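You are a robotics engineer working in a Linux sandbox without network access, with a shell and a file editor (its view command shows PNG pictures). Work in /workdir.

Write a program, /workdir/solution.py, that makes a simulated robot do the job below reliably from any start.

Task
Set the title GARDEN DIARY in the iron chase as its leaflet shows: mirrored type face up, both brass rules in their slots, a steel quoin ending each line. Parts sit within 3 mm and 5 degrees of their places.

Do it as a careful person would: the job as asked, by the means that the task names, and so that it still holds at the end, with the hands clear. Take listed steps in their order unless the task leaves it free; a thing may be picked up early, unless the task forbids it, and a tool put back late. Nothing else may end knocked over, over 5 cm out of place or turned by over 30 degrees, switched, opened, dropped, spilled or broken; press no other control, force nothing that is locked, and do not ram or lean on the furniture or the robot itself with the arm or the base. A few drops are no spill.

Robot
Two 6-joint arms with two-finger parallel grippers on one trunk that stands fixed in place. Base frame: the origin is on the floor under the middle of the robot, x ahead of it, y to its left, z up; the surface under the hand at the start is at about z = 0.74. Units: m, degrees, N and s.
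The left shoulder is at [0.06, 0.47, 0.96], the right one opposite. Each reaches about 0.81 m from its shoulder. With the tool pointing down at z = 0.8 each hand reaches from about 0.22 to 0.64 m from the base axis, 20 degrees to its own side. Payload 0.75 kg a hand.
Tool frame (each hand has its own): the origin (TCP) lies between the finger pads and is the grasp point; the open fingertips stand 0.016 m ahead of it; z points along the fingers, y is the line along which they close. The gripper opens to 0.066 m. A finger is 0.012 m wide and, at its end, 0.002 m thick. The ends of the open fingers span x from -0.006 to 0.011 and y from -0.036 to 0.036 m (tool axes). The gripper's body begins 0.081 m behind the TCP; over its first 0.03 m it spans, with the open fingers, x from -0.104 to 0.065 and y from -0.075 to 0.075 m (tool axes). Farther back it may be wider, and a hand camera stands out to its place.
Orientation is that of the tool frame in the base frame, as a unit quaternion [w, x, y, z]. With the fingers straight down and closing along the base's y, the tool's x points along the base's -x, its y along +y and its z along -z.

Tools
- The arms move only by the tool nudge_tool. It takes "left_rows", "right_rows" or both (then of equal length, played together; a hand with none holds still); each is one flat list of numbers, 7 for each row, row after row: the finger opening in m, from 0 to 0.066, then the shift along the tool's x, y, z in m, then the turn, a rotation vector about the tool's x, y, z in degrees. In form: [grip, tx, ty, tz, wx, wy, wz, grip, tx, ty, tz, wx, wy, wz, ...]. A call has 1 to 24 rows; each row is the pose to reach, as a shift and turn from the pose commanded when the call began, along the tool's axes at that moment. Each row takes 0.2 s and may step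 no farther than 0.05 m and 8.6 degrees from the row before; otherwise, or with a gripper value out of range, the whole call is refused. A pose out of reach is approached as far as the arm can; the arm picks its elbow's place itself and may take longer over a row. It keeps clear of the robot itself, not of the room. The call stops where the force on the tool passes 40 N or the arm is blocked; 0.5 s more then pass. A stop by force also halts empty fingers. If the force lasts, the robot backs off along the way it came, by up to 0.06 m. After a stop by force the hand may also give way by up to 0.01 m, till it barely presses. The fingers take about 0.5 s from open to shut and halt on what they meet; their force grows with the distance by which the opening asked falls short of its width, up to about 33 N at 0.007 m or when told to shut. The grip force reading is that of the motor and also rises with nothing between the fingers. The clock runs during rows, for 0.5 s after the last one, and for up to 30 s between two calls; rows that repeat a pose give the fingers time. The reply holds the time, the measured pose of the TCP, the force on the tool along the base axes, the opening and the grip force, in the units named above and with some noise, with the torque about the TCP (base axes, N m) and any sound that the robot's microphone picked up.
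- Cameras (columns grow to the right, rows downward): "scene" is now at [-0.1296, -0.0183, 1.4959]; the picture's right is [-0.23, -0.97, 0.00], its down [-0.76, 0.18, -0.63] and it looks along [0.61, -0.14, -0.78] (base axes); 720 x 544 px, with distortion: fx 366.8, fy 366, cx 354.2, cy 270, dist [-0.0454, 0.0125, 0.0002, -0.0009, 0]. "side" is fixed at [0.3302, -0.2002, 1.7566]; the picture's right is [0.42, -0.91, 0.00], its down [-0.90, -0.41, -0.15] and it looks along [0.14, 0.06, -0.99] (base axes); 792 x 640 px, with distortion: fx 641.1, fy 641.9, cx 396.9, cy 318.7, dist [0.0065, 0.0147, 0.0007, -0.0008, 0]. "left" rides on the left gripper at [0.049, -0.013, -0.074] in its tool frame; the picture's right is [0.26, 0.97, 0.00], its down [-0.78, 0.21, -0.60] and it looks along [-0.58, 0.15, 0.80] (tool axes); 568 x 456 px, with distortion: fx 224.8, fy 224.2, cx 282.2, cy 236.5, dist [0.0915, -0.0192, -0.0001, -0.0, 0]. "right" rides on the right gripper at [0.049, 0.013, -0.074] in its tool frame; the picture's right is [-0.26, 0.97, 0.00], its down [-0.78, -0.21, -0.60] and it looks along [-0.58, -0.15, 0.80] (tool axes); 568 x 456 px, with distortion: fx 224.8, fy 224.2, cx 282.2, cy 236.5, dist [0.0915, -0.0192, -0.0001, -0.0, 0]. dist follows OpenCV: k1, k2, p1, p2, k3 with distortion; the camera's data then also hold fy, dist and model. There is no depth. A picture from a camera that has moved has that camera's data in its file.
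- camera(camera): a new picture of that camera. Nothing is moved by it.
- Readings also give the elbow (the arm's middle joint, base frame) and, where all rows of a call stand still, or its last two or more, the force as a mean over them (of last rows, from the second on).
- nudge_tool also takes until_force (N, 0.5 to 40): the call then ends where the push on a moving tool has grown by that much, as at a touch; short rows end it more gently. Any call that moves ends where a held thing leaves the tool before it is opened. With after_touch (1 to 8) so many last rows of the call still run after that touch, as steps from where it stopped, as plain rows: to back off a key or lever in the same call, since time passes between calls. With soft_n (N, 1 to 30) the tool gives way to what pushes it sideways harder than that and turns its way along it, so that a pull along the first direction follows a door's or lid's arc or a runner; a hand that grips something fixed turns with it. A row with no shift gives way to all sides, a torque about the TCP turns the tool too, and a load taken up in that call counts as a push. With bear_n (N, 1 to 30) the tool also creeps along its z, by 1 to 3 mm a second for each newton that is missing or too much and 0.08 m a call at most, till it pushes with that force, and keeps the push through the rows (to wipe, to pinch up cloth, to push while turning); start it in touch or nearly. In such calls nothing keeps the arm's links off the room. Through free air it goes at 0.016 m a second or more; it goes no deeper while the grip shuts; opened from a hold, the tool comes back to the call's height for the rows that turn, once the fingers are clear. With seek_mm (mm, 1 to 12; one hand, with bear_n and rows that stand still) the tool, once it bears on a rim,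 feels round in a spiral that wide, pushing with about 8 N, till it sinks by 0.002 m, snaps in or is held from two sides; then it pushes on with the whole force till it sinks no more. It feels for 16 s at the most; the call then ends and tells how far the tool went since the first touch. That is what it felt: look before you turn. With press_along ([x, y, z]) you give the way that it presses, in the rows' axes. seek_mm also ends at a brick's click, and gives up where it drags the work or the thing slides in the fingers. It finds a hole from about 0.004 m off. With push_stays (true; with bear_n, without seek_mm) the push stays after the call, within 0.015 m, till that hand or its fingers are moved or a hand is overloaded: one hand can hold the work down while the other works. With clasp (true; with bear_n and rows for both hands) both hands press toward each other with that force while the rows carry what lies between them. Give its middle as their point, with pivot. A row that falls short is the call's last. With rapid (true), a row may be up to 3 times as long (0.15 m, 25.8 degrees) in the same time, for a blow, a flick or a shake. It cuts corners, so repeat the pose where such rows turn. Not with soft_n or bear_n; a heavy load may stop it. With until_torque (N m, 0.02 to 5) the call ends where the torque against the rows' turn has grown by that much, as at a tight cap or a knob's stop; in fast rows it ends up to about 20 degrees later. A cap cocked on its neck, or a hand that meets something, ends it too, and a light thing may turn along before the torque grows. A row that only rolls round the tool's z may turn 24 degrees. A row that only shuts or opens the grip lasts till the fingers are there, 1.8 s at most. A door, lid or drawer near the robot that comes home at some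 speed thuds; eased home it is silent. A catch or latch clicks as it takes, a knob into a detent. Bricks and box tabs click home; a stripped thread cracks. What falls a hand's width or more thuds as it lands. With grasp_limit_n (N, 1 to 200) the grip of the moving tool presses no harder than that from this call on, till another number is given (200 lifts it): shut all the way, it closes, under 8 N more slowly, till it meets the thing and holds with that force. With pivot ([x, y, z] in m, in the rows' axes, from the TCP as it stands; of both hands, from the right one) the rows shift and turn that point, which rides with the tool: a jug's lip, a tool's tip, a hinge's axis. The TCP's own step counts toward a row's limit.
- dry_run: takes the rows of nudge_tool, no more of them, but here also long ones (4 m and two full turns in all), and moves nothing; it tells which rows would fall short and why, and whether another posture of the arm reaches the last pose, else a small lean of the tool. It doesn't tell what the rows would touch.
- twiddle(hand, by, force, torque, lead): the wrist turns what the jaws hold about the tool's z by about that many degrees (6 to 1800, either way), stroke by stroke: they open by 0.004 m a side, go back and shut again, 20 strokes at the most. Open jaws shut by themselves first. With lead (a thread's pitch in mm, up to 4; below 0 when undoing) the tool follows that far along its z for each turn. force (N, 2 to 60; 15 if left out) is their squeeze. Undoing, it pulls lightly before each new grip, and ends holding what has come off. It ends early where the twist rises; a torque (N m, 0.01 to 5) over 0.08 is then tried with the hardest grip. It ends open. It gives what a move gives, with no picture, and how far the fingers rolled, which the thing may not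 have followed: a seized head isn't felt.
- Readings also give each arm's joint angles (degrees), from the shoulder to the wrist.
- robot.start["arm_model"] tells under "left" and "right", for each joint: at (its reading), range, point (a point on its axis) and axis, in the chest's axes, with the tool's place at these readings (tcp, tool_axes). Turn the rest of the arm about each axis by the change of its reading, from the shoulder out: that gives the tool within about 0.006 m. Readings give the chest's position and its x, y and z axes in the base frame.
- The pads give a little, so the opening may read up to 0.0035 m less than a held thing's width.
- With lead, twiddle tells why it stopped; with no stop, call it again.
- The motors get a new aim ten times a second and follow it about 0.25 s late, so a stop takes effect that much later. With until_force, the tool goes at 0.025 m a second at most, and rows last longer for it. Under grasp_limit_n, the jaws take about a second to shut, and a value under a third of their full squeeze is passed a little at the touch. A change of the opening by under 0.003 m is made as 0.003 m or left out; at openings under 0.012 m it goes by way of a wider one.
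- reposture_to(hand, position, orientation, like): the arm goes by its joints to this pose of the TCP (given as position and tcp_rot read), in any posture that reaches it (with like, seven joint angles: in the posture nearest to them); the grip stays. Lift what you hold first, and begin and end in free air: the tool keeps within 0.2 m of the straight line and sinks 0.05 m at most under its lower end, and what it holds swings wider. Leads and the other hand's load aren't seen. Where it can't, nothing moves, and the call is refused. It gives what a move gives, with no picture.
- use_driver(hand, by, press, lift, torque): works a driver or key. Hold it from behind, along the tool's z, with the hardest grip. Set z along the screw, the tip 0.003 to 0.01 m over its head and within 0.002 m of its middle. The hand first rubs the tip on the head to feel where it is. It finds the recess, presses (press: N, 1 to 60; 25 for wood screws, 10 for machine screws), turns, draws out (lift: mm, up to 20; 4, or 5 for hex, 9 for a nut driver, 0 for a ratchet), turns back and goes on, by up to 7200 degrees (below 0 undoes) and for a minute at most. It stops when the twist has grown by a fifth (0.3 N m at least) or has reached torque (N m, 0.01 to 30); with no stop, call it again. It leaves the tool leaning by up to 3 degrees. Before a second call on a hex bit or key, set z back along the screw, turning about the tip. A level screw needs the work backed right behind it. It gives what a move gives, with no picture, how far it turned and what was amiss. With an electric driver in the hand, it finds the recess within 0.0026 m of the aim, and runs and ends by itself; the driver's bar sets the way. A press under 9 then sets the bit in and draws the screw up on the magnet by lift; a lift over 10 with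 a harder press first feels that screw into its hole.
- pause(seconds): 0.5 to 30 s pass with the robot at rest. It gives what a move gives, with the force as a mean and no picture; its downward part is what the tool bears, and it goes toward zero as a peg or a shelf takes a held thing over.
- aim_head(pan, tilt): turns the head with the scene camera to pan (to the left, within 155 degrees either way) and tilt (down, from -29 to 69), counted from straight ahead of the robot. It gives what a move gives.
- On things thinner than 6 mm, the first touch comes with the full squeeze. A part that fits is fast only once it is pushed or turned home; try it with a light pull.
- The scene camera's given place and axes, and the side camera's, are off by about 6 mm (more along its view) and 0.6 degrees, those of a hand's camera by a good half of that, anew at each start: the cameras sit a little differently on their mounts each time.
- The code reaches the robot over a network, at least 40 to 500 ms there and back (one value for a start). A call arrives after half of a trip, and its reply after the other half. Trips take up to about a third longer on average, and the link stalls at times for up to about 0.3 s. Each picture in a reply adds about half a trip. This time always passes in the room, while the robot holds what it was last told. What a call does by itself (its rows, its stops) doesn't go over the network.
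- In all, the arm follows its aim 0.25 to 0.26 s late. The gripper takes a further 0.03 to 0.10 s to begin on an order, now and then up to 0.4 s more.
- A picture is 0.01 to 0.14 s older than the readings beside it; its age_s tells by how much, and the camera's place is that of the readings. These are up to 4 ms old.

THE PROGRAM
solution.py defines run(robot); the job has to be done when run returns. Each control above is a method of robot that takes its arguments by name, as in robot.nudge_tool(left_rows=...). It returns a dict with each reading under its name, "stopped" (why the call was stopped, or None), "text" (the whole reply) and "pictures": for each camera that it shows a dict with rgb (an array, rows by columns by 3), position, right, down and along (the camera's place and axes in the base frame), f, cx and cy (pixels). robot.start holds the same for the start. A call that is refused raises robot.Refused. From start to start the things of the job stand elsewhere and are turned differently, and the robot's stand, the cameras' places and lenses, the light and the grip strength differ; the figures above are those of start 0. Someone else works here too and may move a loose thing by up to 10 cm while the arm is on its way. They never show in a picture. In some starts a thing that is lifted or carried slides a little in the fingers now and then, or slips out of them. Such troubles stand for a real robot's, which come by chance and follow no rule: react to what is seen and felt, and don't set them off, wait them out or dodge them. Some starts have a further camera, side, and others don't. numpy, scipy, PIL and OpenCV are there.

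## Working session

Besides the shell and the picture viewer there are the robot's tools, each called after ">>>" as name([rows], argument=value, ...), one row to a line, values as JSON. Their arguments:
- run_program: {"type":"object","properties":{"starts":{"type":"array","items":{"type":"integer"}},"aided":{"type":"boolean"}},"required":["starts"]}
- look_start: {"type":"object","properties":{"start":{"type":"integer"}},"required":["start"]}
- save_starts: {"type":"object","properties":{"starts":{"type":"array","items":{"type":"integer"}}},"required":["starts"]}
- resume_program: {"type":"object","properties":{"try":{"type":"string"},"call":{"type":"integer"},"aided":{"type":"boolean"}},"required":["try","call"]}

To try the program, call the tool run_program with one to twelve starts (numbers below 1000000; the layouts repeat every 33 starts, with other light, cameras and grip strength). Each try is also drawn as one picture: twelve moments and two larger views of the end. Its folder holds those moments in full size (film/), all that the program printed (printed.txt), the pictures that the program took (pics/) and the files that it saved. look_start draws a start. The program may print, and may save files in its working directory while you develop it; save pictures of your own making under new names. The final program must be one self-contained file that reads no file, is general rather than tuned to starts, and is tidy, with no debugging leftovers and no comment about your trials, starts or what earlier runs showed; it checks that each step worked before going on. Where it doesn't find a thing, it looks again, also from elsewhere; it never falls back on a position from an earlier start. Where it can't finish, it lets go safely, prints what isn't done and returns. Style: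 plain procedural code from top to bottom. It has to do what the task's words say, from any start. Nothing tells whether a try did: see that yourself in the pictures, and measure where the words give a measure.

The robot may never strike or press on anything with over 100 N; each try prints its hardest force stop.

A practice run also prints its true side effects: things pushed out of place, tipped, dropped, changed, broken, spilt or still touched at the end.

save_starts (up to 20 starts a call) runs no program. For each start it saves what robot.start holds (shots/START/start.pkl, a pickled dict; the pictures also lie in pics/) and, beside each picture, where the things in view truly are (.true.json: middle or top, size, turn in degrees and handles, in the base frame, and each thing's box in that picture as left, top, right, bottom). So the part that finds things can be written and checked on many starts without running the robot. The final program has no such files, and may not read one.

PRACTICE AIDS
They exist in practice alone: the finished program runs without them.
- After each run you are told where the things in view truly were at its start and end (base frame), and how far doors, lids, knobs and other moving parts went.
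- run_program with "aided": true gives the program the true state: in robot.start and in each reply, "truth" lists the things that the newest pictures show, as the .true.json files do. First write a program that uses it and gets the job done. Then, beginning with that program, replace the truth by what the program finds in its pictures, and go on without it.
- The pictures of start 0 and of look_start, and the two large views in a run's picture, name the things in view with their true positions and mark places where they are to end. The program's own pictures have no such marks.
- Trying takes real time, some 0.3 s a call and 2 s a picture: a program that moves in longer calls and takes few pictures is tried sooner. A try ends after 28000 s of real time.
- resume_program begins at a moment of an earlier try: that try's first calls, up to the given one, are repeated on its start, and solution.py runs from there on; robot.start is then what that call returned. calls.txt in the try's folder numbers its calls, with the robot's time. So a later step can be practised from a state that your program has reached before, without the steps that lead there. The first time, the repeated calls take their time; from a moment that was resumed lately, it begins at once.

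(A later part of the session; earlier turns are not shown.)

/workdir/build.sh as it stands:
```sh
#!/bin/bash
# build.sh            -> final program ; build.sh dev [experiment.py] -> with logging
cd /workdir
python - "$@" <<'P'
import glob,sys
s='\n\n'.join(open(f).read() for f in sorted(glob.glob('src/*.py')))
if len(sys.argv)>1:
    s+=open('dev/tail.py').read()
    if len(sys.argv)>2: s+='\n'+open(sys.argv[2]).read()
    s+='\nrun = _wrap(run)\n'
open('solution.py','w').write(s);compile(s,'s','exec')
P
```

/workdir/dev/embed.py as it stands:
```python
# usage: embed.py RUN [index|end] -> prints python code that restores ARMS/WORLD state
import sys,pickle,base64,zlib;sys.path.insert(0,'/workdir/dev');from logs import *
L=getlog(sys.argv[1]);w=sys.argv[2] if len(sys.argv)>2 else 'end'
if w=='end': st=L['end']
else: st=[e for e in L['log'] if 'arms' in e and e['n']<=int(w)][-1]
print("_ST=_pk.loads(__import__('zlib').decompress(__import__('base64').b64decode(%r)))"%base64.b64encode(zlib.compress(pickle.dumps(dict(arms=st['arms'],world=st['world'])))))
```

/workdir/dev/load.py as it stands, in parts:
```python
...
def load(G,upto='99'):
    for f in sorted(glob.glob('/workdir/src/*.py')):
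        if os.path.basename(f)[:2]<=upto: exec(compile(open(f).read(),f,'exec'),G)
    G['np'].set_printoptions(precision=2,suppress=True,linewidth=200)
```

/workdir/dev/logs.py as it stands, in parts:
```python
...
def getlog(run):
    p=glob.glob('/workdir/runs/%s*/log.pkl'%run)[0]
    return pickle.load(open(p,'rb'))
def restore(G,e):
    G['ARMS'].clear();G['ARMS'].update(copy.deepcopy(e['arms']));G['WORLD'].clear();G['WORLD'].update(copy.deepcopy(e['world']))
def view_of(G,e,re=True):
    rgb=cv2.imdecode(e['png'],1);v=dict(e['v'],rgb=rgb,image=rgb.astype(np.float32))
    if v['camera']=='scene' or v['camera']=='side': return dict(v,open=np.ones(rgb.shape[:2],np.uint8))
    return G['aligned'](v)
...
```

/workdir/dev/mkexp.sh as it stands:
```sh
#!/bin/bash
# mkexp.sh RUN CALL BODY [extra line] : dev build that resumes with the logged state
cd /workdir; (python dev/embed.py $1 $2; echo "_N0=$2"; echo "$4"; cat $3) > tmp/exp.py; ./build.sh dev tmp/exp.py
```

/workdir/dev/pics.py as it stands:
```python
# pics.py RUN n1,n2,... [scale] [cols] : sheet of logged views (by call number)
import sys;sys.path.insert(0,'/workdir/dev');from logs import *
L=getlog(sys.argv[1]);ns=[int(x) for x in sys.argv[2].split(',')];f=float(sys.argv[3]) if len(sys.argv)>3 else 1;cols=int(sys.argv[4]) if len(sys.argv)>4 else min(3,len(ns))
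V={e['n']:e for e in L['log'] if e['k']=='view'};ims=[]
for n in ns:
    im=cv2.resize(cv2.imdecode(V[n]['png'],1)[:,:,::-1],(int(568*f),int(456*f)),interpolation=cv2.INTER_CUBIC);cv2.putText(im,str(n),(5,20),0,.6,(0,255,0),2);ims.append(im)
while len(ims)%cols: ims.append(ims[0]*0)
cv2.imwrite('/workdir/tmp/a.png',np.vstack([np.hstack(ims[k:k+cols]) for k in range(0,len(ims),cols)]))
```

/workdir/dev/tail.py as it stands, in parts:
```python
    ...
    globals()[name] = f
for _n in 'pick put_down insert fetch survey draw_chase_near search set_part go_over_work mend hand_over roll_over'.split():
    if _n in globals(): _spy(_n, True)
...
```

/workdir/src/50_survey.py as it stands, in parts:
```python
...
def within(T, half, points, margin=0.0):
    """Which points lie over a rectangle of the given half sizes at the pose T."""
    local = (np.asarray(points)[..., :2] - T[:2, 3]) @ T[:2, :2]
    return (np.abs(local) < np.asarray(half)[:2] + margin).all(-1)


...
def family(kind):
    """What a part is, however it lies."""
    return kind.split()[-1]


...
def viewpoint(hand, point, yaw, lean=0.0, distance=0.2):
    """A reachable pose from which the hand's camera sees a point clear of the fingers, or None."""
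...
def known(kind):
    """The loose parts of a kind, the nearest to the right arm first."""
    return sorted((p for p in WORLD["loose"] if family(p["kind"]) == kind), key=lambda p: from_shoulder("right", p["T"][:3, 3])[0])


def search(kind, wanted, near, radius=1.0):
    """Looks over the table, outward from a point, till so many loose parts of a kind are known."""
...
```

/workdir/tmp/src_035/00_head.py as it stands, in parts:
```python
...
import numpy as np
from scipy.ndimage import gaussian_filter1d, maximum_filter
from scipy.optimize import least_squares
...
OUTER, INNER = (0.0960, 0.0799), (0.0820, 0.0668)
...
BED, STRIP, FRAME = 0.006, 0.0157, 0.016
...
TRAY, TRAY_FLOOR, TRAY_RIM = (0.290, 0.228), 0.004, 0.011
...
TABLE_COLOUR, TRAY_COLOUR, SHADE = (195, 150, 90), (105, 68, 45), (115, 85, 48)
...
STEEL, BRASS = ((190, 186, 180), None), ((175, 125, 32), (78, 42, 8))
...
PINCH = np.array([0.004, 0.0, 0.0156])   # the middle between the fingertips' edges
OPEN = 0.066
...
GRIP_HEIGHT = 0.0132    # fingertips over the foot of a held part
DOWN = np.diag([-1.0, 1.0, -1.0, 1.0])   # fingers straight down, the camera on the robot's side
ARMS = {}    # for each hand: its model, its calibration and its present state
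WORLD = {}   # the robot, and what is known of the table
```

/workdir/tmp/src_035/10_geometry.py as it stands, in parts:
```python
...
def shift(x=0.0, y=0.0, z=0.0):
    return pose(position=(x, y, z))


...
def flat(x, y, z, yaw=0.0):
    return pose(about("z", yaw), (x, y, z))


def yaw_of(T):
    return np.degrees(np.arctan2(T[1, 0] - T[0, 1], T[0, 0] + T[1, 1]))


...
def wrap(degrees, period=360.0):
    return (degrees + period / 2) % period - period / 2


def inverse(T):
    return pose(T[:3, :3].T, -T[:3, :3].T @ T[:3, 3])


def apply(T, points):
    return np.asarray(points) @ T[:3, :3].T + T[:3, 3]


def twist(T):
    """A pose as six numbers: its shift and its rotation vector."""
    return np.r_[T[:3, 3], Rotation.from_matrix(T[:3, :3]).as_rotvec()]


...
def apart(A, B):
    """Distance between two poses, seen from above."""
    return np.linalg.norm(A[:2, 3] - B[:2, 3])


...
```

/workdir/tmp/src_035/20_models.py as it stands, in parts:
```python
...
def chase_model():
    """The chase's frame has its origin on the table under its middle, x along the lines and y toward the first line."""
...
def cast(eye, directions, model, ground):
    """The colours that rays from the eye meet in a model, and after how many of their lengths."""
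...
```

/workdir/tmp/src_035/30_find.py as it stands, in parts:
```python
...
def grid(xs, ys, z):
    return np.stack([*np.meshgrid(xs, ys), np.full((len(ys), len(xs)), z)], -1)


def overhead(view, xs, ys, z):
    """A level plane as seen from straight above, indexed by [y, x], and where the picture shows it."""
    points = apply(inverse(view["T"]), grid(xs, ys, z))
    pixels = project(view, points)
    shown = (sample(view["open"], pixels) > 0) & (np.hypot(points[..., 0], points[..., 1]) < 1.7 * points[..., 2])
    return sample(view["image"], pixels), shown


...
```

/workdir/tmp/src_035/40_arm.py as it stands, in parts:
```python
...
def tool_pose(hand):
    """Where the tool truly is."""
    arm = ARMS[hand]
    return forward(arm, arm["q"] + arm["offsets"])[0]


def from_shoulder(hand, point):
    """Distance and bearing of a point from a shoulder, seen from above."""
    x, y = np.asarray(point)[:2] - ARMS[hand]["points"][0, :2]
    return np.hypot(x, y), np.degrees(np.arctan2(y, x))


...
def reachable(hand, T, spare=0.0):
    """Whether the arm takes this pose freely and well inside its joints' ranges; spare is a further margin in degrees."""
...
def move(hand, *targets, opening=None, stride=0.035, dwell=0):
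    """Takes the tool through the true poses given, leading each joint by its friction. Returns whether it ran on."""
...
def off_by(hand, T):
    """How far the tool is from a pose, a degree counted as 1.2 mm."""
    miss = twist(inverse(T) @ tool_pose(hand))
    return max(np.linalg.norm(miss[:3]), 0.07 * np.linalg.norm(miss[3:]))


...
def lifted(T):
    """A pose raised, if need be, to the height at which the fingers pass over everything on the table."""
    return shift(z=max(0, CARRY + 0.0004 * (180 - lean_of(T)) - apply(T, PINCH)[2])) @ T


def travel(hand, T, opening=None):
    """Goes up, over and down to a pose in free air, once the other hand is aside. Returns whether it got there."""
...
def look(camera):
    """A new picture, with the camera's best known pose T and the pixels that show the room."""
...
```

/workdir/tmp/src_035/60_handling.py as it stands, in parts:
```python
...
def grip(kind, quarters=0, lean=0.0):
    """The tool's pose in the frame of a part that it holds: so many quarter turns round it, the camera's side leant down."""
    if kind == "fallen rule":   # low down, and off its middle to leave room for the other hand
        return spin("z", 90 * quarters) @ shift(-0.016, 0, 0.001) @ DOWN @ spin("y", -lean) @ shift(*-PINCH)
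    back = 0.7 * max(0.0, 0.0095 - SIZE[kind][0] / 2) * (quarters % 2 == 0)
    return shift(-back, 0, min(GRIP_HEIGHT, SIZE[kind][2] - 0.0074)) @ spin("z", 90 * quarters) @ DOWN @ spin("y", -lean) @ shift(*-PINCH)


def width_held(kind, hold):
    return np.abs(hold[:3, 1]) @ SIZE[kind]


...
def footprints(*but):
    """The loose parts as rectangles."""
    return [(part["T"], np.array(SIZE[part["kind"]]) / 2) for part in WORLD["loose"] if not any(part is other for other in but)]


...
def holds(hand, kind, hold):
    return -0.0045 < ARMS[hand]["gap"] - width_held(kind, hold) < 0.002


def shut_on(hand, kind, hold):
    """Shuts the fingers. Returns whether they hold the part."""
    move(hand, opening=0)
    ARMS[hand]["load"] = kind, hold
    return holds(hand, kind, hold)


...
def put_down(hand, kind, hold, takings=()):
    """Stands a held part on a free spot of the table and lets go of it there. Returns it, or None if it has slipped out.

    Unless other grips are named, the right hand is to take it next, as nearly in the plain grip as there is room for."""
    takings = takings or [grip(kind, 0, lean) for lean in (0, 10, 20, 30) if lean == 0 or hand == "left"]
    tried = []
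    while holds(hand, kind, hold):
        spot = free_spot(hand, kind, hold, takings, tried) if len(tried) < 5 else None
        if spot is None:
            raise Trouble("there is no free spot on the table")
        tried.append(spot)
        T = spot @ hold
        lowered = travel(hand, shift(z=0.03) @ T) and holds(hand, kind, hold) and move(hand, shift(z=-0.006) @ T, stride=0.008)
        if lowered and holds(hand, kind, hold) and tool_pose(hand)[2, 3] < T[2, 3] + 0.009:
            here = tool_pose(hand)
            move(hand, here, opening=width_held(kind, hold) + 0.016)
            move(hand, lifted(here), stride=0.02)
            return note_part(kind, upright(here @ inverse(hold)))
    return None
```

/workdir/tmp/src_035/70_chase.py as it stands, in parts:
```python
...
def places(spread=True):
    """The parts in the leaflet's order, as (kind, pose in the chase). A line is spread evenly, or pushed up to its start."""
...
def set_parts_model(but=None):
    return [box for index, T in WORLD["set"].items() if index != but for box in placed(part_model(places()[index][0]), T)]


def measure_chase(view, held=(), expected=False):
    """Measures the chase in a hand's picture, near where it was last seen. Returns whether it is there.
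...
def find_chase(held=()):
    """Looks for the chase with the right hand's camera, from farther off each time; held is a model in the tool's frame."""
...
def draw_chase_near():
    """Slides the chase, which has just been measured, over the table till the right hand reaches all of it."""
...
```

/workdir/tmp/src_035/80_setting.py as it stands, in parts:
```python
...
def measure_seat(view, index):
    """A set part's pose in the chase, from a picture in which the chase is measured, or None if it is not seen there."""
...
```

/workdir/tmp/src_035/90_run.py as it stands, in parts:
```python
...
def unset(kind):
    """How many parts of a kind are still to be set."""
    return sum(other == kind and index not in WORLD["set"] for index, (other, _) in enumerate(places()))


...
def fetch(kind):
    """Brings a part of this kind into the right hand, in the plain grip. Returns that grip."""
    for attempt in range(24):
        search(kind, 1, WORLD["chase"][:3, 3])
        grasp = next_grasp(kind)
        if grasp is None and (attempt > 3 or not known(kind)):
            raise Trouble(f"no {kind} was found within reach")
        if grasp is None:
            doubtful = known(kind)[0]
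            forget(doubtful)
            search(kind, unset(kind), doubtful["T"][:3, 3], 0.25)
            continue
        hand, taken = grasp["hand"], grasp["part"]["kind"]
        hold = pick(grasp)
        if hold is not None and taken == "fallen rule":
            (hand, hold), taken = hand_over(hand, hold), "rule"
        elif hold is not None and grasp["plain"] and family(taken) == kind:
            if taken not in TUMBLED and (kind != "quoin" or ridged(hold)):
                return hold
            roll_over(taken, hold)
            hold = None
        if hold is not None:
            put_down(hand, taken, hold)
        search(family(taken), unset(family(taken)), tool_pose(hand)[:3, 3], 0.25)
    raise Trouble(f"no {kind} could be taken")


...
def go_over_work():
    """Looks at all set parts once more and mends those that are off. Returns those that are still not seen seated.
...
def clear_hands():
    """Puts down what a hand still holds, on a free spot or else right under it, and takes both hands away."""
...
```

View /workdir/tmp/a.png

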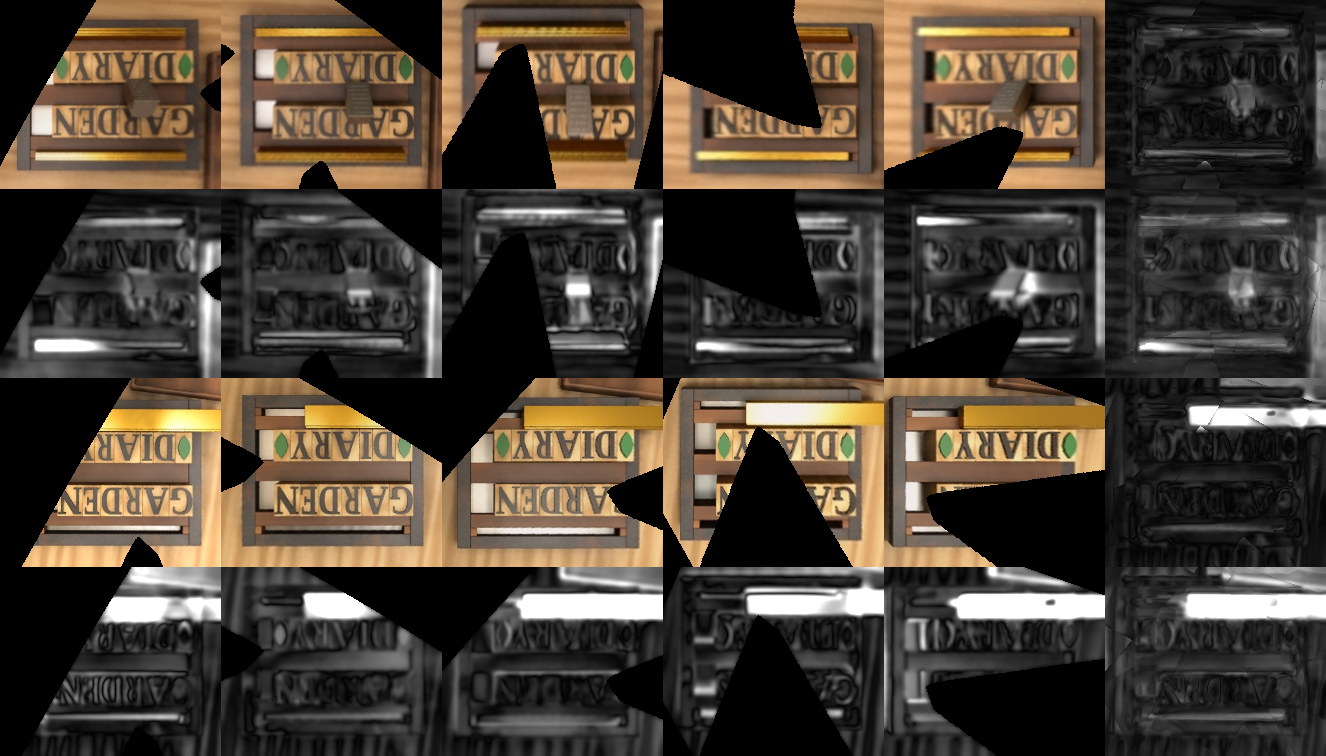

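```bash
cd /workdir && export OPENBLAS_NUM_THREADS=1 && cat > src/85_strays.py <<'E'
# ---------------------------------------------------------------- a part that has slipped out over the chase and lies askew on it

def strangeness(view, xs, ys, z):
    """How unlike the chase and its set parts a picture looks on a level plane of the chase; nan where it can't tell."""
    view = dict(view, T=inverse(WORLD["chase"]) @ view["T"])
    colours, shown = overhead(view, xs, ys, z)
    eye = view["T"][:3, 3]
    rough = cast(eye, grid(xs, ys, z).reshape(-1, 3) - eye, chase_model() + set_parts_model(), TABLE_COLOUR)[0].reshape(colours.shape)
    light, usual = np.log(colours + 20), np.zeros(colours.shape, np.float32)
    for colour in np.unique(rough[shown], axis=0):
        alike = (rough == colour).all(-1)
        usual[alike] = np.median(light[alike & shown], axis=0)
    miss = light - cv2.GaussianBlur(usual, (0, 0), 0.8)
    miss = np.hypot(miss.mean(2), 5 * miss.std(2))
    miss[(rough[..., None, :] == BRASS).all(-1).any(-1)] = 0   # brass glares
    return np.where(shown, miss, np.nan)


def stray_on_chase():
    """Looks at the chase from several sides. Returns points of its frame that cover a thing lying on it, or None."""
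    find_chase()
    xs, ys = (np.arange(-half - 0.08, half + 0.08, 0.001) for half in OUTER)
    middle, maps = WORLD["chase"][:3, 3], [np.zeros((len(ys), len(xs)))]
    for x, y, yaw in ((0.04, 0.04, 0), (0.04, -0.04, 60), (0, 0, 120), (-0.04, 0.04, -60), (-0.04, -0.04, -120), (0, 0, 0)):
        T = viewpoint("right", middle + [x, y, 0.02], from_shoulder("right", middle)[1] + yaw)
        if T is not None and travel("right", T, OPEN):
            view = look("right")
            if measure_chase(view, expected=True):
                maps.append(strangeness(view, xs, ys, 0.027))
    strange = median_filter(np.nanmedian(maps, axis=0), 9)
    points = grid(xs, ys, 0)
    on_chase = within(np.eye(4), OUTER, points)
    for T, half in footprints() + [(tray, np.array(TRAY) / 2) for tray in WORLD["trays"].values()]:
        strange[within(T, half, apply(WORLD["chase"], points), 0.012) & ~on_chase] = 0
    smooth = cv2.GaussianBlur(strange, (0, 0), 4) * on_chase
    peak = np.unravel_index(smooth.argmax(), smooth.shape)
    patches = label(strange > min(0.6 * smooth[peak], 0.45))[0]
    return points[patches == patches[peak]] if smooth[peak] > 0.2 and patches[peak] else None


def stray_grasps(kind, points):
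    """Grasps of a thing on the chase, as (pose of the tool in the chase, grip, opening); the narrow and deep ones first."""
    middle, model = points.mean(0), chase_model() + set_parts_model()
    x, y = np.linalg.eigh(np.cov(points[:, :2].T))[1][:, -1]
    choices = []
    for yaw in np.degrees(np.arctan2(y, x)) + np.arange(0, 360, 15):
        T = flat(*middle, yaw)
        span = np.ptp(np.percentile(apply(inverse(T), points)[:, 1], (2, 98)))
        opening = min(max(span, 0.03 * (kind != "rule")) + 0.018, OPEN)
        for along in np.arange(-0.045, 0.046, 0.015) if kind == "rule" else [0]:
            fingers = grid(along + np.array([-0.006, 0, 0.006]), np.outer((1, -1), np.linspace(0.35 * span, opening / 2 + 0.003, 8)).ravel(), 0)
            floor = max(0.01, 10 - 10 * cast(np.array([0, 0, 10.0]), apply(T, fingers).reshape(-1, 3) - [0, 0, 10.0], model, TABLE_COLOUR)[1].min())
            hold = shift(along) @ grip(kind)
            if span < OPEN - 0.008:
                choices.append((max(floor, STRIP) + 0.6 * span + 0.25 * abs(along), shift(z=floor + 0.002 - GRIP_HEIGHT) @ T @ hold, hold, opening))
    return [choice[1:] for choice in sorted(choices, key=lambda choice: choice[0]) if reachable("right", WORLD["chase"] @ choice[1])]


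def clear_chase(kind):
    """Lifts a part of this kind that lies askew on the chase onto the table. Returns whether one was seen there."""
    points = stray_on_chase()
    tried = []
    for from_chase, hold, opening in [] if points is None else stray_grasps(kind, points):
        if len(tried) == 3 or any(apart(from_chase, T) < 0.02 and abs(wrap(yaw_of(inverse(T) @ from_chase), 180)) < 40 for T in tried):
            continue
        tried.append(from_chase)
        T = WORLD["chase"] @ from_chase
        if travel("right", shift(z=0.045) @ T, opening) and move("right", T, stride=0.006) and off_by("right", T) < 0.01:
            shut_on("right", kind, hold)
            if holds("right"):
                put_down("right", kind, hold)
                break
        move("right", shift(z=0.045) @ T, opening=opening, stride=0.01)
    return points is not None


def look_for_missing(kind, hand):
    """If fewer parts of a kind are known than are still to be set, looks for them round a hand and then on the chase."""
    near = tool_pose(hand)[:3, 3]
    for _ in range(4):
        search(kind, unset(kind), near, 0.25)
        if len(known(kind)) >= unset(kind) or not within(WORLD["chase"], OUTER, near, 0.12) or not clear_chase(kind):
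            return
        near = tool_pose("right")[:3, 3]
E
grep -n "holds(" src/*.py | grep -v 85_; cat dev/edit.py
```

```text
src/60_handling.py:109:def holds(hand, kind, hold):
src/60_handling.py:117:    return holds(hand, kind, hold)
src/60_handling.py:148:    while holds(hand, kind, hold):
src/60_handling.py:154:        lowered = travel(hand, shift(z=0.03) @ T) and holds(hand, kind, hold) and move(hand, shift(z=-0.006) @ T, stride=0.008)
src/60_handling.py:155:        if lowered and holds(hand, kind, hold) and tool_pose(hand)[2, 3] < T[2, 3] + 0.009:
src/65_righting.py:43:        if not (holds(giver, "rule", hold) and travel(giver, T @ hold)):
src/65_righting.py:48:        if travel(taker, waiting, 0.034) and holds(giver, "rule", hold) and move(taker, rule @ taking, stride=0.008, dwell=1):
src/65_righting.py:57:    if holds(giver, "rule", hold):
src/65_righting.py:68:        if not (move("right", here, here @ spin("y", lean)) and holds("right", "quoin", hold)):
src/80_setting.py:54:        if not (travel("right", above) and holds("right", kind, hold)):
src/80_setting.py:65:        if just_found or not (settle("right", first, 0.0015) and holds("right", kind, hold)):
src/80_setting.py:69:        if height < 0.002 and abs(along) < 0.0055 and holds("right", kind, hold):
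src/90_run.py:60:        elif holds("right", kind, hold):
src/90_run.py:110:        if arm["opening"] == 0 and arm["load"] and holds(hand, *arm["load"]):
def sub(p,a,b):
    p='/workdir/src/'+p+'.py' if '/' not in p else p
    s=open(p).read();assert s.count(a)==1,(p,a,s.count(a));open(p,'w').write(s.replace(a,b))
def cut(p,a,b,new):
    p='/workdir/src/'+p+'.py' if '/' not in p else p
    s=open(p).read();i=s.index(a);j=s.index(b,i) if b else len(s);open(p,'w').write(s[:i]+new+s[j:])
```

```bash
cd /workdir && export OPENBLAS_NUM_THREADS=1 && python - <<'E'
import sys;sys.path.insert(0,'dev');from edit import *
sub('00_head','from scipy.ndimage import gaussian_filter1d, maximum_filter','from scipy.ndimage import gaussian_filter1d, label, maximum_filter, median_filter')
sub('60_handling','''def holds(hand, kind, hold):
''','''def laden(hand):
    return ARMS[hand]["opening"] == 0 and ARMS[hand]["gap"] > 0.004


def holds(hand, kind, hold):
''')
sub('60_handling','    while holds(hand, kind, hold):','    while laden(hand):')
sub('60_handling','travel(hand, shift(z=0.03) @ T) and holds(hand, kind, hold) and','travel(hand, shift(z=0.03) @ T) and laden(hand) and')
sub('60_handling','if lowered and holds(hand, kind, hold) and','if lowered and laden(hand) and')
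sub('60_handling','move(hand, here, opening=width_held(kind, hold) + 0.016)','move(hand, here, opening=ARMS[hand]["gap"] + 0.017)')
sub('85_strays','if holds("right"):','if laden("right"):')
sub('90_run','''        elif holds("right", kind, hold):
            put_down("right", kind, hold)
            hold = None
            find_chase()
            draw_chase_near()
        else:
            hold = None
            search(kind, unset(kind), tool_pose("right")[:3, 3], 0.25)
''','''        elif laden("right"):
            put_down("right", kind, hold)
            hold = None
            find_chase()
            draw_chase_near()
        else:
            hold = None
            look_for_missing(kind, "right")
''')
sub('90_run','search(family(taken), unset(family(taken)), tool_pose(hand)[:3, 3], 0.25)','look_for_missing(family(taken), hand)')
sub('90_run','''        if arm["opening"] == 0 and arm["load"] and holds(hand, *arm["load"]):''','''        if laden(hand) and arm["load"]:''')
E
cat > dev/stress2.py <<'E'
# ---- dev: lets go of parts over the chase, to exercise clear_chase
import random as _rd
_S2 = dict(rng=_rd.Random(globals().get('_SEED', 0)), n={})
_insert0 = insert
def insert(index, hold):
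    kind = places()[index][0]; rng = _S2['rng']
    most = globals().get('_DROPS', {3: 1, 8: 1, 12: 1, 13: 2, 14: 2, 15: 3, 16: 3}).get(index, 0)
    if _S2['n'].setdefault(index, 0) < most:
        _S2['n'][index] += 1
        for _ in range(20):
            u, v, yaw = rng.uniform(-0.075, 0.075), rng.uniform(-0.065, 0.065), rng.uniform(-50, 50)
            T = lifted(WORLD['chase'] @ flat(u, v, BED, yaw) @ hold)
            if reachable('right', T): break
        if travel('right', T) and holds('right', kind, hold):
            print('DROP', WORLD['robot'].n, index, kind, round(u * 1000), round(v * 1000), round(yaw))
            move('right', opening=ARMS['right']['gap'] + 0.01); move('right', opening=0)
        return False
    return _insert0(index, hold)
_set0 = set_part
def set_part(index, hold=None):
    for _ in range(2):
        try: return _set0(index, hold)
        except Trouble as t:
            if 'did not go in' not in str(t): raise
            hold = None
E
sed -i "s/for _n in 'pick put_down insert/for _n in 'clear_chase stray_on_chase pick put_down insert/" dev/tail.py
python dev/tr.py 035_start260 300 345 | head -60
```

```text
301 < settle True
302 < pick (-4.9,0.0,29.4|180.0 ln179.9)
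302 > put_down right rule
306 < put_down rule(291.6,-284.3,740.0|-90.4 ln0.0)
306 > search rule 2
306 < search None
306 > search rule 1
306 < search None
306 > pick right rule(291.6,-284.3,740.0|-90.4 ln0.0) ln0 plain
309 VIEW right
311 < settle True
312 < pick (3.4,0.0,29.1|0.0 ln179.9)
312 < fetch (3.4,0.0,29.1|0.0 ln179.9)
312 > insert 13 (3.4,0.0,29.1|0.0 ln179.9)
314 VIEW right
314 < held [0. 0. 0. 0. 0. 0.]
314 < chase True (429.5,-176.1,742.2|11.0 ln0.5)
316 < settle True
322 < insert True
324 VIEW right
324 < chase True (429.0,-176.7,741.8|11.2 ln0.3)
324 < measure_seat (-0.7,62.3,4.5|-0.0 ln1.0)
324 < check_seat True
324 < set_part None
324 > set_part 14
324 > fetch rule
324 > search rule 1
324 < search None
324 > pick left rule(437.8,218.7,744.0|-7.6 ln0.0) ln0
327 VIEW left
329 < settle True
330 < pick (3.3,0.0,28.6|0.0 ln179.8)
330 > put_down left rule
335 < put_down rule(336.1,-29.8,740.0|-179.7 ln0.0)
335 > search rule 1
335 < search None
335 > search rule 1
335 < search None
335 > pick right rule(336.1,-29.8,740.0|-179.7 ln0.0) ln0 plain
340 VIEW right
342 < settle True
343 < pick (4.3,0.0,28.5|0.0 ln179.9)
343 < fetch (4.3,0.0,28.5|0.0 ln179.9)
343 > insert 14 (4.3,0.0,28.5|0.0 ln179.9)
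```

```bash
cd /workdir && export OPENBLAS_NUM_THREADS=1 && cat > tmp/sp.py <<'E'
import sys;sys.path.insert(0,'/workdir/dev');from logs import *
for r in sys.argv[1:]:
    print(r,[(e['a'][0],e['n']) for e in getlog(r)['log'] if e['k']=='in' and e['name']=='set_part'])
E
python tmp/sp.py 035_start260 035_start262 035_start264
cat dev/stress2.py > tmp/stray_body.py; cat >> tmp/stray_body.py <<'E'
def run(robot):
    ARMS.update(_ST['arms']); WORLD.update(_ST['world']); WORLD.update(robot=robot)
    try:
        for index in range(len(places())):
            if index not in WORLD['set']: set_part(index)
        print('undone', go_over_work())
    except Trouble as t: print('TROUBLE', t)
    clear_hands()
E
```

```text
035_start260 [(0, 49), (1, 82), (2, 95), (3, 110), (4, 123), (5, 148), (6, 161), (7, 175), (8, 197), (9, 210), (10, 235), (11, 259), (12, 283), (13, 297), (14, 324), (15, 356), (16, 371)]
035_start262 [(0, 51), (1, 79), (2, 94), (3, 109), (4, 125), (5, 151), (6, 169), (7, 185), (8, 210), (9, 226), (10, 256), (11, 280), (12, 306), (13, 325), (14, 340), (15, 370), (16, 391)]
035_start264 [(0, 66), (1, 96), (2, 110), (3, 124), (4, 137), (5, 165), (6, 180), (7, 196), (8, 220), (9, 234), (10, 261), (11, 290), (12, 319), (13, 332), (14, 350), (15, 380), (16, 395)]
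```

```bash
cd /workdir && export OPENBLAS_NUM_THREADS=1 && dev/mkexp.sh 035_start260 356 tmp/stray_body.py '_DROPS={15:4,16:4}' && python - <<'E'
import sys;sys.path.insert(0,'/workdir/dev');from load import *;load(globals());from logs import *
# offline smoke test of the new functions on the views of 279
L=getlog('035_start279')['log'];V=[e for e in L if e['k']=='view' and e['n'] in (413,417,433,456,462)]
restore(globals(),V[0]);it=iter(V+V)
find_chase=lambda:None;travel=lambda *a:True
def look(c): return view_of(globals(),next(it))
import time;t=time.time();P=stray_on_chase();print(len(P),P.mean(0)*1000,time.time()-t)
t=time.time();G=stray_grasps('quoin',P);print(time.time()-t)
for T,h,o in G[:6]: print(apply(T,PINCH)*1000,yaw_of(T@DOWN),o)
E
```

```text
1612 [31.49  2.31  0.  ] 4.1499505043029785
0.04889631271362305
[31.49  2.31 17.7 ] -94.15008655299954 0.066
[31.49  2.31 17.7 ] 85.84991344700046 0.066
[31.49  2.31 31.  ] -124.15008655299955 0.06176135308403412
[31.49  2.31 31.  ] 55.84991344700046 0.06176135308403412
[31.49  2.31 31.  ] -109.15008655299954 0.06505788304453955
[31.49  2.31 31.  ] 70.84991344700046 0.06505788304453955
```

>>> resume_program(try="035_start260", call=356)

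```text
start 260: the program ran to its end; ended at 2549 s after 785 calls; force stops 0; side effects: none; picture: runs/036_start260/film.png
truly, at the start (base frame, m): iron chase middle [0.464, -0.147, 0.748], turned 11.0 degrees; letter g type middle [0.4, 0.114, 0.756], turned -102.0 degrees; letter a type middle [0.466, -0.32, 0.756], turned -95.0 degrees; letter r type middle [0.46, 0.052, 0.756], turned -104.0 degrees; letter d type middle [0.535, -0.373, 0.756], turned -84.0 degrees; letter e type middle [0.339, 0.177, 0.756], turned -94.0 degrees; letter n type middle [0.399, -0.375, 0.756], turned -90.0 degrees; leaf ornament middle [0.399, -0.429, 0.756], turned -96.0 degrees; letter d type middle [0.325, 0.07, 0.756], turned -98.0 degrees; letter i type middle [0.534, -0.319, 0.756], turned -85.0 degrees; letter a type middle [0.407, 0.168, 0.756], turned -96.0 degrees; letter r type middle [0.467, -0.428, 0.756], turned -91.0 degrees; letter y type middle [0.332, 0.123, 0.756], turned -98.0 degrees; leaf ornament middle [0.467, -0.374, 0.756], turned -91.0 degrees; brass rule middle [0.49, -0.478, 0.756], turned 1.0 degrees; steel quoin middle [0.392, 0.061, 0.755], turned -102.0 degrees
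truly, at the end (base frame, m): iron chase middle [0.427, -0.177, 0.748], turned 11.0 degrees; letter g type middle [0.49, -0.137, 0.758], turned 11.0 degrees; letter a type middle [0.464, -0.143, 0.758], turned 11.0 degrees; letter r type middle [0.423, -0.206, 0.758], turned 11.0 degrees; letter d type middle [0.419, -0.151, 0.758], turned 11.0 degrees; letter e type middle [0.399, -0.155, 0.758], turned 11.0 degrees; letter n type middle [0.375, -0.159, 0.758], turned 11.0 degrees; leaf ornament middle [0.504, -0.19, 0.758], turned 11.0 degrees; letter d type middle [0.484, -0.194, 0.758], turned 11.0 degrees; letter i type middle [0.467, -0.198, 0.758], turned 11.0 degrees; letter a type middle [0.447, -0.201, 0.758], turned 11.0 degrees; letter r type middle [0.441, -0.147, 0.758], turned 11.0 degrees; letter y type middle [0.401, -0.21, 0.758], turned 11.0 degrees; leaf ornament middle [0.382, -0.213, 0.758], turned 11.0 degrees; brass rule middle [0.414, -0.116, 0.758], turned -169.0 degrees; steel quoin middle [0.363, -0.217, 0.757], turned 11.0 degrees
DROP 364 15 quoin 52 34 -8
DROP 447 15 quoin -36 1 -10
DROP 533 15 quoin 43 -26 -2
DROP 619 15 quoin 13 53 0
DROP 732 16 quoin -33 33 12
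DROP 815 16 quoin -37 53 48
DROP 899 16 quoin 47 52 -19
DROP 987 16 quoin 34 52 18
undone []
calls 1141 pics 302 real 1538 cpu 415
```

```bash
cd /workdir && export OPENBLAS_NUM_THREADS=1 && cat > tmp/sv.py <<'E'
# sv.py RUN: per clear_chase call a summary and a picture row
import sys;sys.path.insert(0,'/workdir/dev');from load import *;load(globals());from logs import *
L=getlog(sys.argv[1])['log'];rows=[];cur=None
for e in L:
    if e['k']=='in' and e['name']=='clear_chase': cur=dict(n=e['n'],kind=e['a'][0],views=[],shuts=[],P=None)
    if cur is None: continue
    if e['k']=='view' and 'done' not in cur: cur['views'].append(e)
    if e['k']=='out' and e['name']=='stray_on_chase': cur['P']=e['r'];cur['done']=1;cur['C']=e['chase']
    if e['k']=='move' and e['kw'].get('opening')==0:
        T=inverse(cur['C'])@e['T'];cur['shuts'].append((apply(T,PINCH)*1000,yaw_of(T@DOWN),e['gap']*1000))
    if e['k']=='out' and e['name']=='clear_chase':
        P=cur['P'];print(cur['n'],e['n'],cur['kind'],'views',len(cur['views']),None if P is None else (len(P),P.mean(0)[:2]*1000),['%s %.0f gap %.1f'%s for s in cur['shuts']])
        xs,ys=np.arange(-.15,.15,.001),np.arange(-.11,.11,.001);best=None
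        for w in cur['views']:
            restore(globals(),w);v=view_of(globals(),w);c,sh=overhead(dict(v,T=inverse(cur['C'])@v['T']),xs,ys,0.027)
            m=within(shift(*(P.mean(0) if P is not None else (0,0,0))),(.05,.05),grid(xs,ys,0));s=sh[m].mean()+0.3*sh.mean()
            if best is None or s>best[0]: best=(s,(c*sh[...,None])[...,::-1].astype(np.uint8).copy())
        im=best[1]
        if P is not None:
            M=np.zeros(im.shape[:2],np.uint8);i=np.round((P[:,1]+.11)*1000).astype(int);j=np.round((P[:,0]+.15)*1000).astype(int);k=(i>=0)&(i<220)&(j>=0)&(j<300);M[i[k],j[k]]=1
            cv2.drawContours(im,cv2.findContours(M,cv2.RETR_EXTERNAL,cv2.CHAIN_APPROX_NONE)[0],-1,(0,255,0),1)
        for p,yaw,g in cur['shuts']:
            d=np.array([-np.sin(np.radians(yaw)),np.cos(np.radians(yaw))])*25;c=p[:2]+[150,110];cv2.line(im,tuple((c-d).astype(int)),tuple((c+d).astype(int)),(255,0,0) if g>4 else (0,0,255),1)
        cv2.putText(im,str(cur['n']),(3,15),0,.5,(255,255,255),1);rows.append(im[:220,:300]);cur=None
while len(rows)%4: rows.append(rows[0]*0)
cv2.imwrite('tmp/a.png',np.vstack([np.hstack(rows[k:k+4]) for k in range(0,len(rows),4)]))
E
python tmp/sv.py 036
```

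```text
413 437 quoin views 7 (982, array([51.34, 33.53])) ['[51.96 32.97 30.57] -103 gap 21.1']
496 523 quoin views 7 (829, array([-37.99,  -0.65])) ['[-36.5    0.91  31.57] 145 gap 37.4']
586 611 quoin views 7 (1143, array([ 42.64, -32.07])) ['[ 43.78 -33.49  30.  ] 166 gap 32.0']
672 696 quoin views 7 (506, array([14.76, 43.39])) ['[15.32 42.93 30.09] -109 gap 21.4']
781 805 quoin views 7 (784, array([-36.31,  27.93])) ['[-35.18  27.62  31.17] 104 gap 21.1']
864 889 quoin views 7 (440, array([-38.5 ,  46.45])) ['[-38.26  45.92  30.11] 174 gap 21.4']
952 977 quoin views 7 (572, array([40.74, 44.88])) ['[40.63 45.16 31.06] -172 gap 37.1']
1040 1063 quoin views 7 (641, array([36.04, 43.85])) ['[35.87 43.84 30.15] 8 gap 31.3']
```

View /workdir/tmp/a.png

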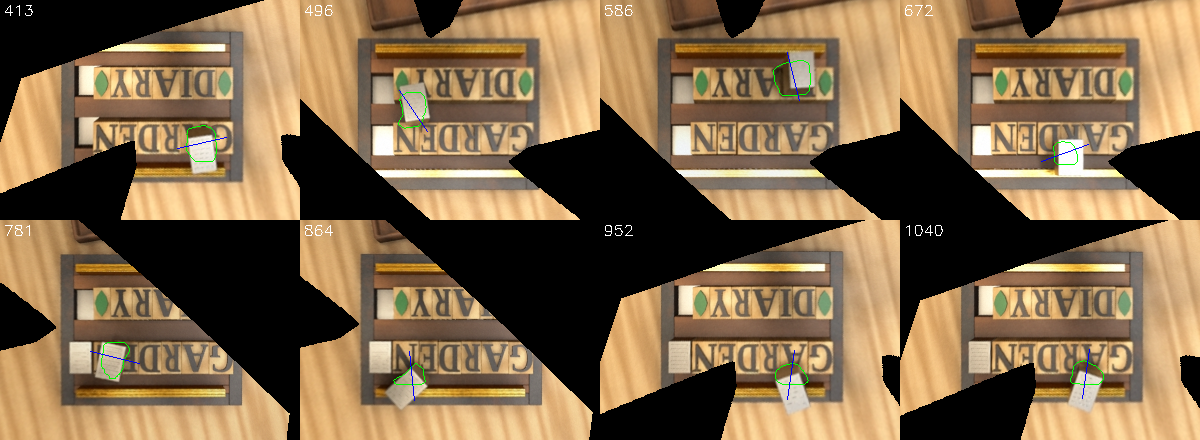

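```bash
cd /workdir && export OPENBLAS_NUM_THREADS=1 && python - <<'E'
import sys;sys.path.insert(0,'dev');from edit import *
cut('85_strays','def stray_grasps','def clear_chase','''def highest_under(points):
    """The greatest height of the chase and its set parts at these points of its frame."""
    above = np.array([0, 0, 10.0])
    return above[2] * max(0, 1 - cast(above, points.reshape(-1, 3) - above, chase_model() + set_parts_model(), TABLE_COLOUR)[1].min())


def stray_grasps(kind, points):
    """Grasps of a thing on the chase, as (pose of the tool, grip, opening); the deep ones across its narrow side first."""
    x, y = np.linalg.eigh(np.cov(points[:, :2].T))[1][:, -1]
    alongs = np.arange(-0.045, 0.046, 0.015) if kind == "rule" else [0]
    choices = []
    for yaw, along, room in itertools.product(np.degrees(np.arctan2(y, x)) + np.arange(0, 360, 15), alongs, (0.008, 0.018)):
        thing, hold = flat(*points.mean(0), yaw), shift(along) @ grip(kind)
        half = np.ptp(np.percentile(apply(inverse(thing), points)[:, 1], (2, 98))) / 2
        if half < OPEN / 2 - 0.004:
            opening = min(2 * (half + room), OPEN)
            paths = np.outer((1, -1), np.linspace(0.7 * half, opening / 2 + 0.003, 8)).ravel()
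            depth = max(highest_under(apply(thing, grid(along + np.array([-0.006, 0, 0.006]), paths, 0))), 0.01) + 0.002
            choices.append((max(depth, STRIP) + 1.2 * half + 0.25 * abs(along) - 0.3 * room,
                            WORLD["chase"] @ shift(z=depth - GRIP_HEIGHT) @ thing @ hold, hold, opening))
    return (choice[1:] for choice in sorted(choices, key=lambda choice: choice[0]) if reachable("right", choice[1]))


''')
cut('85_strays','def clear_chase','def look_for_missing','''def clear_chase(kind):
    """Tries to lift a part of this kind that lies askew on the chase onto the table. Returns whether one was seen there."""
    points, tried = stray_on_chase(), []
    if points is None:
        return False
    for T, hold, opening in stray_grasps(kind, points):
        if any(apart(T, other) < 0.02 and abs(wrap(yaw_of(inverse(other) @ T), 180)) < 40 for other in tried):
            continue
        tried.append(T)
        if travel("right", shift(z=0.045) @ T, opening) and move("right", T, stride=0.006) and off_by("right", T) < 0.01:
            shut_on("right", kind, hold)
        if laden("right"):
            put_down("right", kind, hold)
            break
        move("right", tool_pose("right"), shift(z=0.045) @ T, opening=opening, stride=0.01)
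        if len(tried) == 3:
            break
    return True


''')
E
dev/mkexp.sh 035_start262 325 tmp/stray_body.py '_DROPS={13:4,14:4};_SEED=1'
```

```text
(no output)
```

>>> resume_program(try="035_start262", call=325)

```text
start 262: the program ran to its end; ended at 2885 s after 852 calls; force stops 0; side effects: none; picture: runs/037_start262/film.png
truly, at the start (base frame, m): iron chase middle [0.507, -0.153, 0.748], turned 93.0 degrees; letter g type middle [0.459, 0.084, 0.756], turned -103.0 degrees; letter a type middle [0.497, -0.367, 0.756], turned -97.0 degrees; letter r type middle [0.519, 0.021, 0.756], turned -105.0 degrees; letter d type middle [0.564, -0.422, 0.756], turned -85.0 degrees; letter e type middle [0.399, 0.147, 0.756], turned -94.0 degrees; letter n type middle [0.428, -0.42, 0.756], turned -92.0 degrees; leaf ornament middle [0.427, -0.474, 0.756], turned -97.0 degrees; letter d type middle [0.384, 0.04, 0.756], turned -98.0 degrees; letter i type middle [0.565, -0.368, 0.756], turned -87.0 degrees; letter a type middle [0.467, 0.137, 0.756], turned -96.0 degrees; letter r type middle [0.495, -0.475, 0.756], turned -93.0 degrees; letter y type middle [0.392, 0.093, 0.756], turned -98.0 degrees; leaf ornament middle [0.496, -0.421, 0.756], turned -93.0 degrees; brass rule middle [0.516, -0.525, 0.756], turned -1.0 degrees; steel quoin middle [0.452, 0.03, 0.755], turned -102.0 degrees
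truly, at the end (base frame, m): iron chase middle [0.432, -0.19, 0.748], turned 92.0 degrees; letter g type middle [0.402, -0.121, 0.758], turned 92.0 degrees; letter a type middle [0.403, -0.147, 0.758], turned 92.0 degrees; letter r type middle [0.459, -0.198, 0.758], turned 91.0 degrees; letter d type middle [0.405, -0.192, 0.758], turned 92.0 degrees; letter e type middle [0.405, -0.213, 0.758], turned 92.0 degrees; letter n type middle [0.406, -0.235, 0.758], turned 92.0 degrees; leaf ornament middle [0.457, -0.115, 0.758], turned 92.0 degrees; letter d type middle [0.456, -0.136, 0.761], turned 92.0 degrees; letter i type middle [0.458, -0.154, 0.758], turned 92.0 degrees; letter a type middle [0.458, -0.174, 0.758], turned 91.0 degrees; letter r type middle [0.404, -0.17, 0.758], turned 92.0 degrees; letter y type middle [0.46, -0.219, 0.758], turned 91.0 degrees; leaf ornament middle [0.461, -0.238, 0.758], turned 91.0 degrees; brass rule middle [0.369, -0.192, 0.758], turned 92.0 degrees; steel quoin middle [0.452, 0.03, 0.755], turned -102.0 degrees
DROP 332 13 rule -55 45 26
DROP 449 13 rule -37 -1 -5
DROP 537 13 rule 23 38 -41
DROP 617 13 rule -71 44 -7
DROP 730 14 rule 39 -65 -5
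TROUBLE no rule was found within reach
calls 1177 pics 318 real 1698 cpu 541
```

```bash
cd /workdir && export OPENBLAS_NUM_THREADS=1 && python tmp/sv.py 037 && python dev/tr.py 037 728 1177 | grep -v "VIEW\|chase True" | head -90
```

```text
389 412 rule views 7 (2859, array([-47.58,  64.56])) ['[-34.44  72.82  17.32] -152 gap 22.8']
506 530 rule views 7 (2821, array([-34.69,   0.81])) ['[-78.84   2.96  18.39] 176 gap 7.4']
586 610 rule views 7 (2378, array([23.53, 39.43])) ['[22.79 38.59 31.03] -40 gap 7.4']
670 694 rule views 7 (1349, array([-56.23,  42.91])) ['[-70.17  46.88  17.63] -9 gap 7.4']
779 810 rule views 7 (2824, array([ 39.59, -52.13])) ['[ 39.04 -52.04  29.66] 179 gap 0.0', '[ 54.87 -51.99  30.51] -0 gap 0.0', '[  7.85 -52.99  31.66] 180 gap 0.0']
858 889 rule views 7 (2781, array([ 39.48, -52.01])) ['[ 38.03 -51.7   30.58] 180 gap 0.0', '[ 54.84 -51.72  29.96] -0 gap 0.0', '[  7.79 -51.17  29.39] 179 gap 0.0']
937 968 rule views 7 (2795, array([ 39.52, -52.23])) ['[ 38.96 -51.41  29.33] 179 gap 0.0', '[ 54.08 -53.22  30.53] -1 gap 0.0', '[  6.32 -51.3   29.78] 180 gap 0.0']
1016 1047 rule views 7 (2755, array([ 39.88, -51.94])) ['[ 38.94 -50.4   29.72] 179 gap 0.0', '[ 57.51 -48.99  28.66] -1 gap 0.0', '[  9.51 -51.53  31.07] 179 gap 0.0']
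728 < settle True
729 < pick (2.8,0.0,28.0|0.0 ln179.7)
729 < fetch (2.8,0.0,28.0|0.0 ln179.7)
732 > search rule 1
779 < search None
779 > clear_chase rule
779 > stray_on_chase
781 < find_chase None
795 < stray_on_chase [[ 0.1 -0.1  0. ]
 [ 0.1 -0.1  0. ]
 [ 0.1 -0.1  0. ]
 ...
 [ 0.1 -0.   0. ]
 [ 0.1 -0.   0. ]
 [ 0.1 -0.   0. ]]
810 > search rule 1
858 < search None
858 > clear_chase rule
858 > stray_on_chase
860 < find_chase None
874 < stray_on_chase [[ 0.1 -0.1  0. ]
 [ 0.1 -0.1  0. ]
 [ 0.1 -0.1  0. ]
 ...
 [ 0.1 -0.   0. ]
 [ 0.1 -0.   0. ]
 [ 0.1 -0.   0. ]]
889 > search rule 1
937 < search None
937 > clear_chase rule
937 > stray_on_chase
939 < find_chase None
953 < stray_on_chase [[ 0.1 -0.1  0. ]
 [ 0.1 -0.1  0. ]
 [ 0.1 -0.1  0. ]
 ...
 [ 0.1 -0.   0. ]
 [ 0.1 -0.   0. ]
 [ 0.1 -0.   0. ]]
968 > search rule 1
1016 < search None
1016 > clear_chase rule
1016 > stray_on_chase
1018 < find_chase None
1032 < stray_on_chase [[ 0.1 -0.1  0. ]
 [ 0.1 -0.1  0. ]
 [ 0.1 -0.1  0. ]
 ...
 [ 0.1 -0.   0. ]
 [ 0.1 -0.   0. ]
 [ 0.1 -0.   0. ]]
1047 > fetch rule
1047 > search rule 1
1174 < search None
```

View /workdir/tmp/a.png

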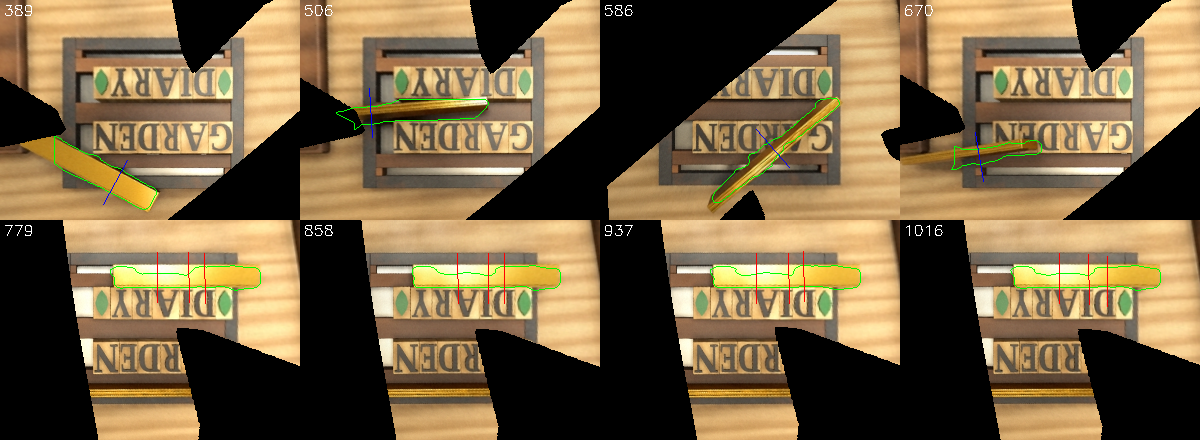

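```bash
cd /workdir && export OPENBLAS_NUM_THREADS=1 && cat > tmp/ds.py <<'E'
import sys;sys.path.insert(0,'/workdir/dev');from load import *;load(globals());from logs import *
L=getlog('037')['log'];ims=[]
for e in L:
    if e['k']=='view' and e['v']['camera']=='right' and any(a<=e['n']<=b for a,b in ((389,405),(779,796),(858,875),(937,954),(1016,1033))):
        restore(globals(),e);v=view_of(globals(),e)
        if not measure_chase(v,expected=True): continue
        T=measure_seat(v,7)
        print(e['n'],None if T is None else twist(inverse(places()[7][1])@T)*np.repeat([1000,57.3],3))
E
python tmp/ds.py; python dev/pics.py 037 786,1023,1027,1029 1.2 2; ls runs/037_start262/film | tail -5
```

```text
389 [2.27 0.14 0.09 1.53 0.1  1.37]
391 [ 1.91 -1.07 -3.7  -0.04 -0.19  0.03]
393 [ 1.08 -0.4  -3.43 -1.    0.26 -0.02]
395 [ 3.45 -0.18 -3.64 -0.1  -0.15  0.02]
397 [ 1.88 -0.7  -3.02 -1.9  -0.16 -0.33]
400 [ 0.71 -0.5  -1.9   0.93 -0.73  0.42]
402 None
405 [ 1.88 -0.94 -3.34 -0.03 -0.47  0.28]
779 None
781 [ 1.78 -0.67 -3.03 -0.91 -0.18 -0.01]
783 [ 0.84  2.19 -1.47 -1.89  0.27  1.04]
785 [ 3.86  1.51 -4.13 -0.82  1.    0.08]
787 [ 1.9  -0.29 -3.   -1.61 -0.02 -0.32]
790 [ 0.89  0.1  -2.74  0.89 -0.51  0.36]
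792 None
795 [ 1.75 -0.58 -3.32 -0.62  0.12  0.12]
858 None
860 [ 1.49 -0.72 -2.91 -0.65  0.33  0.12]
862 [ 0.93  2.43 -1.47 -1.69  0.06  1.18]
864 [ 3.25  1.37 -3.29 -0.82  0.46  0.38]
866 [ 1.97 -0.43 -2.9  -1.78 -0.35 -0.36]
869 [ 0.82 -0.12 -2.99  1.02  0.03  0.3 ]
871 None
874 [ 1.58 -0.71 -3.22 -0.72  0.55 -0.07]
937 None
939 [ 1.5  -0.86 -3.21 -0.86  0.46  0.01]
941 [ 0.75  2.32 -1.5  -1.47  0.29  1.13]
943 [ 3.91  1.3  -4.1  -0.69  0.27  0.33]
945 [ 2.03 -0.34 -3.11 -1.56 -0.24 -0.44]
948 [ 0.98 -0.01 -2.91  0.87 -0.63  0.49]
950 None
953 [ 1.67 -0.68 -3.13 -0.55  0.14  0.05]
1016 None
1018 [ 1.54 -0.79 -2.97 -1.05  0.36  0.03]
1020 [ 0.91  2.14 -1.16 -1.93  0.14  1.04]
1022 [ 3.82  1.47 -3.72 -0.76  0.35  0.29]
1024 [ 2.06 -0.51 -3.55 -1.87 -0.52 -0.24]
1027 [ 0.94 -0.17 -3.46  0.88 -0.41  0.34]
1029 None
1032 [ 1.66 -0.72 -2.84 -0.78  0.02 -0.01]
07_1297s.png
08_1602s.png
09_1970s.png
10_2425s.png
11_2885s.pngTraceback (most recent call last):
  File "/workdir/dev/pics.py", line 6, in <module>
    im=cv2.resize(cv2.imdecode(V[n]['png'],1)[:,:,::-1],(int(568*f),int(456*f)),interpolation=cv2.INTER_CUBIC);cv2.putText(im,str(n),(5,20),0,.6,(0,255,0),2);ims.append(im)
                               ~^^^
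KeyError: 786
```

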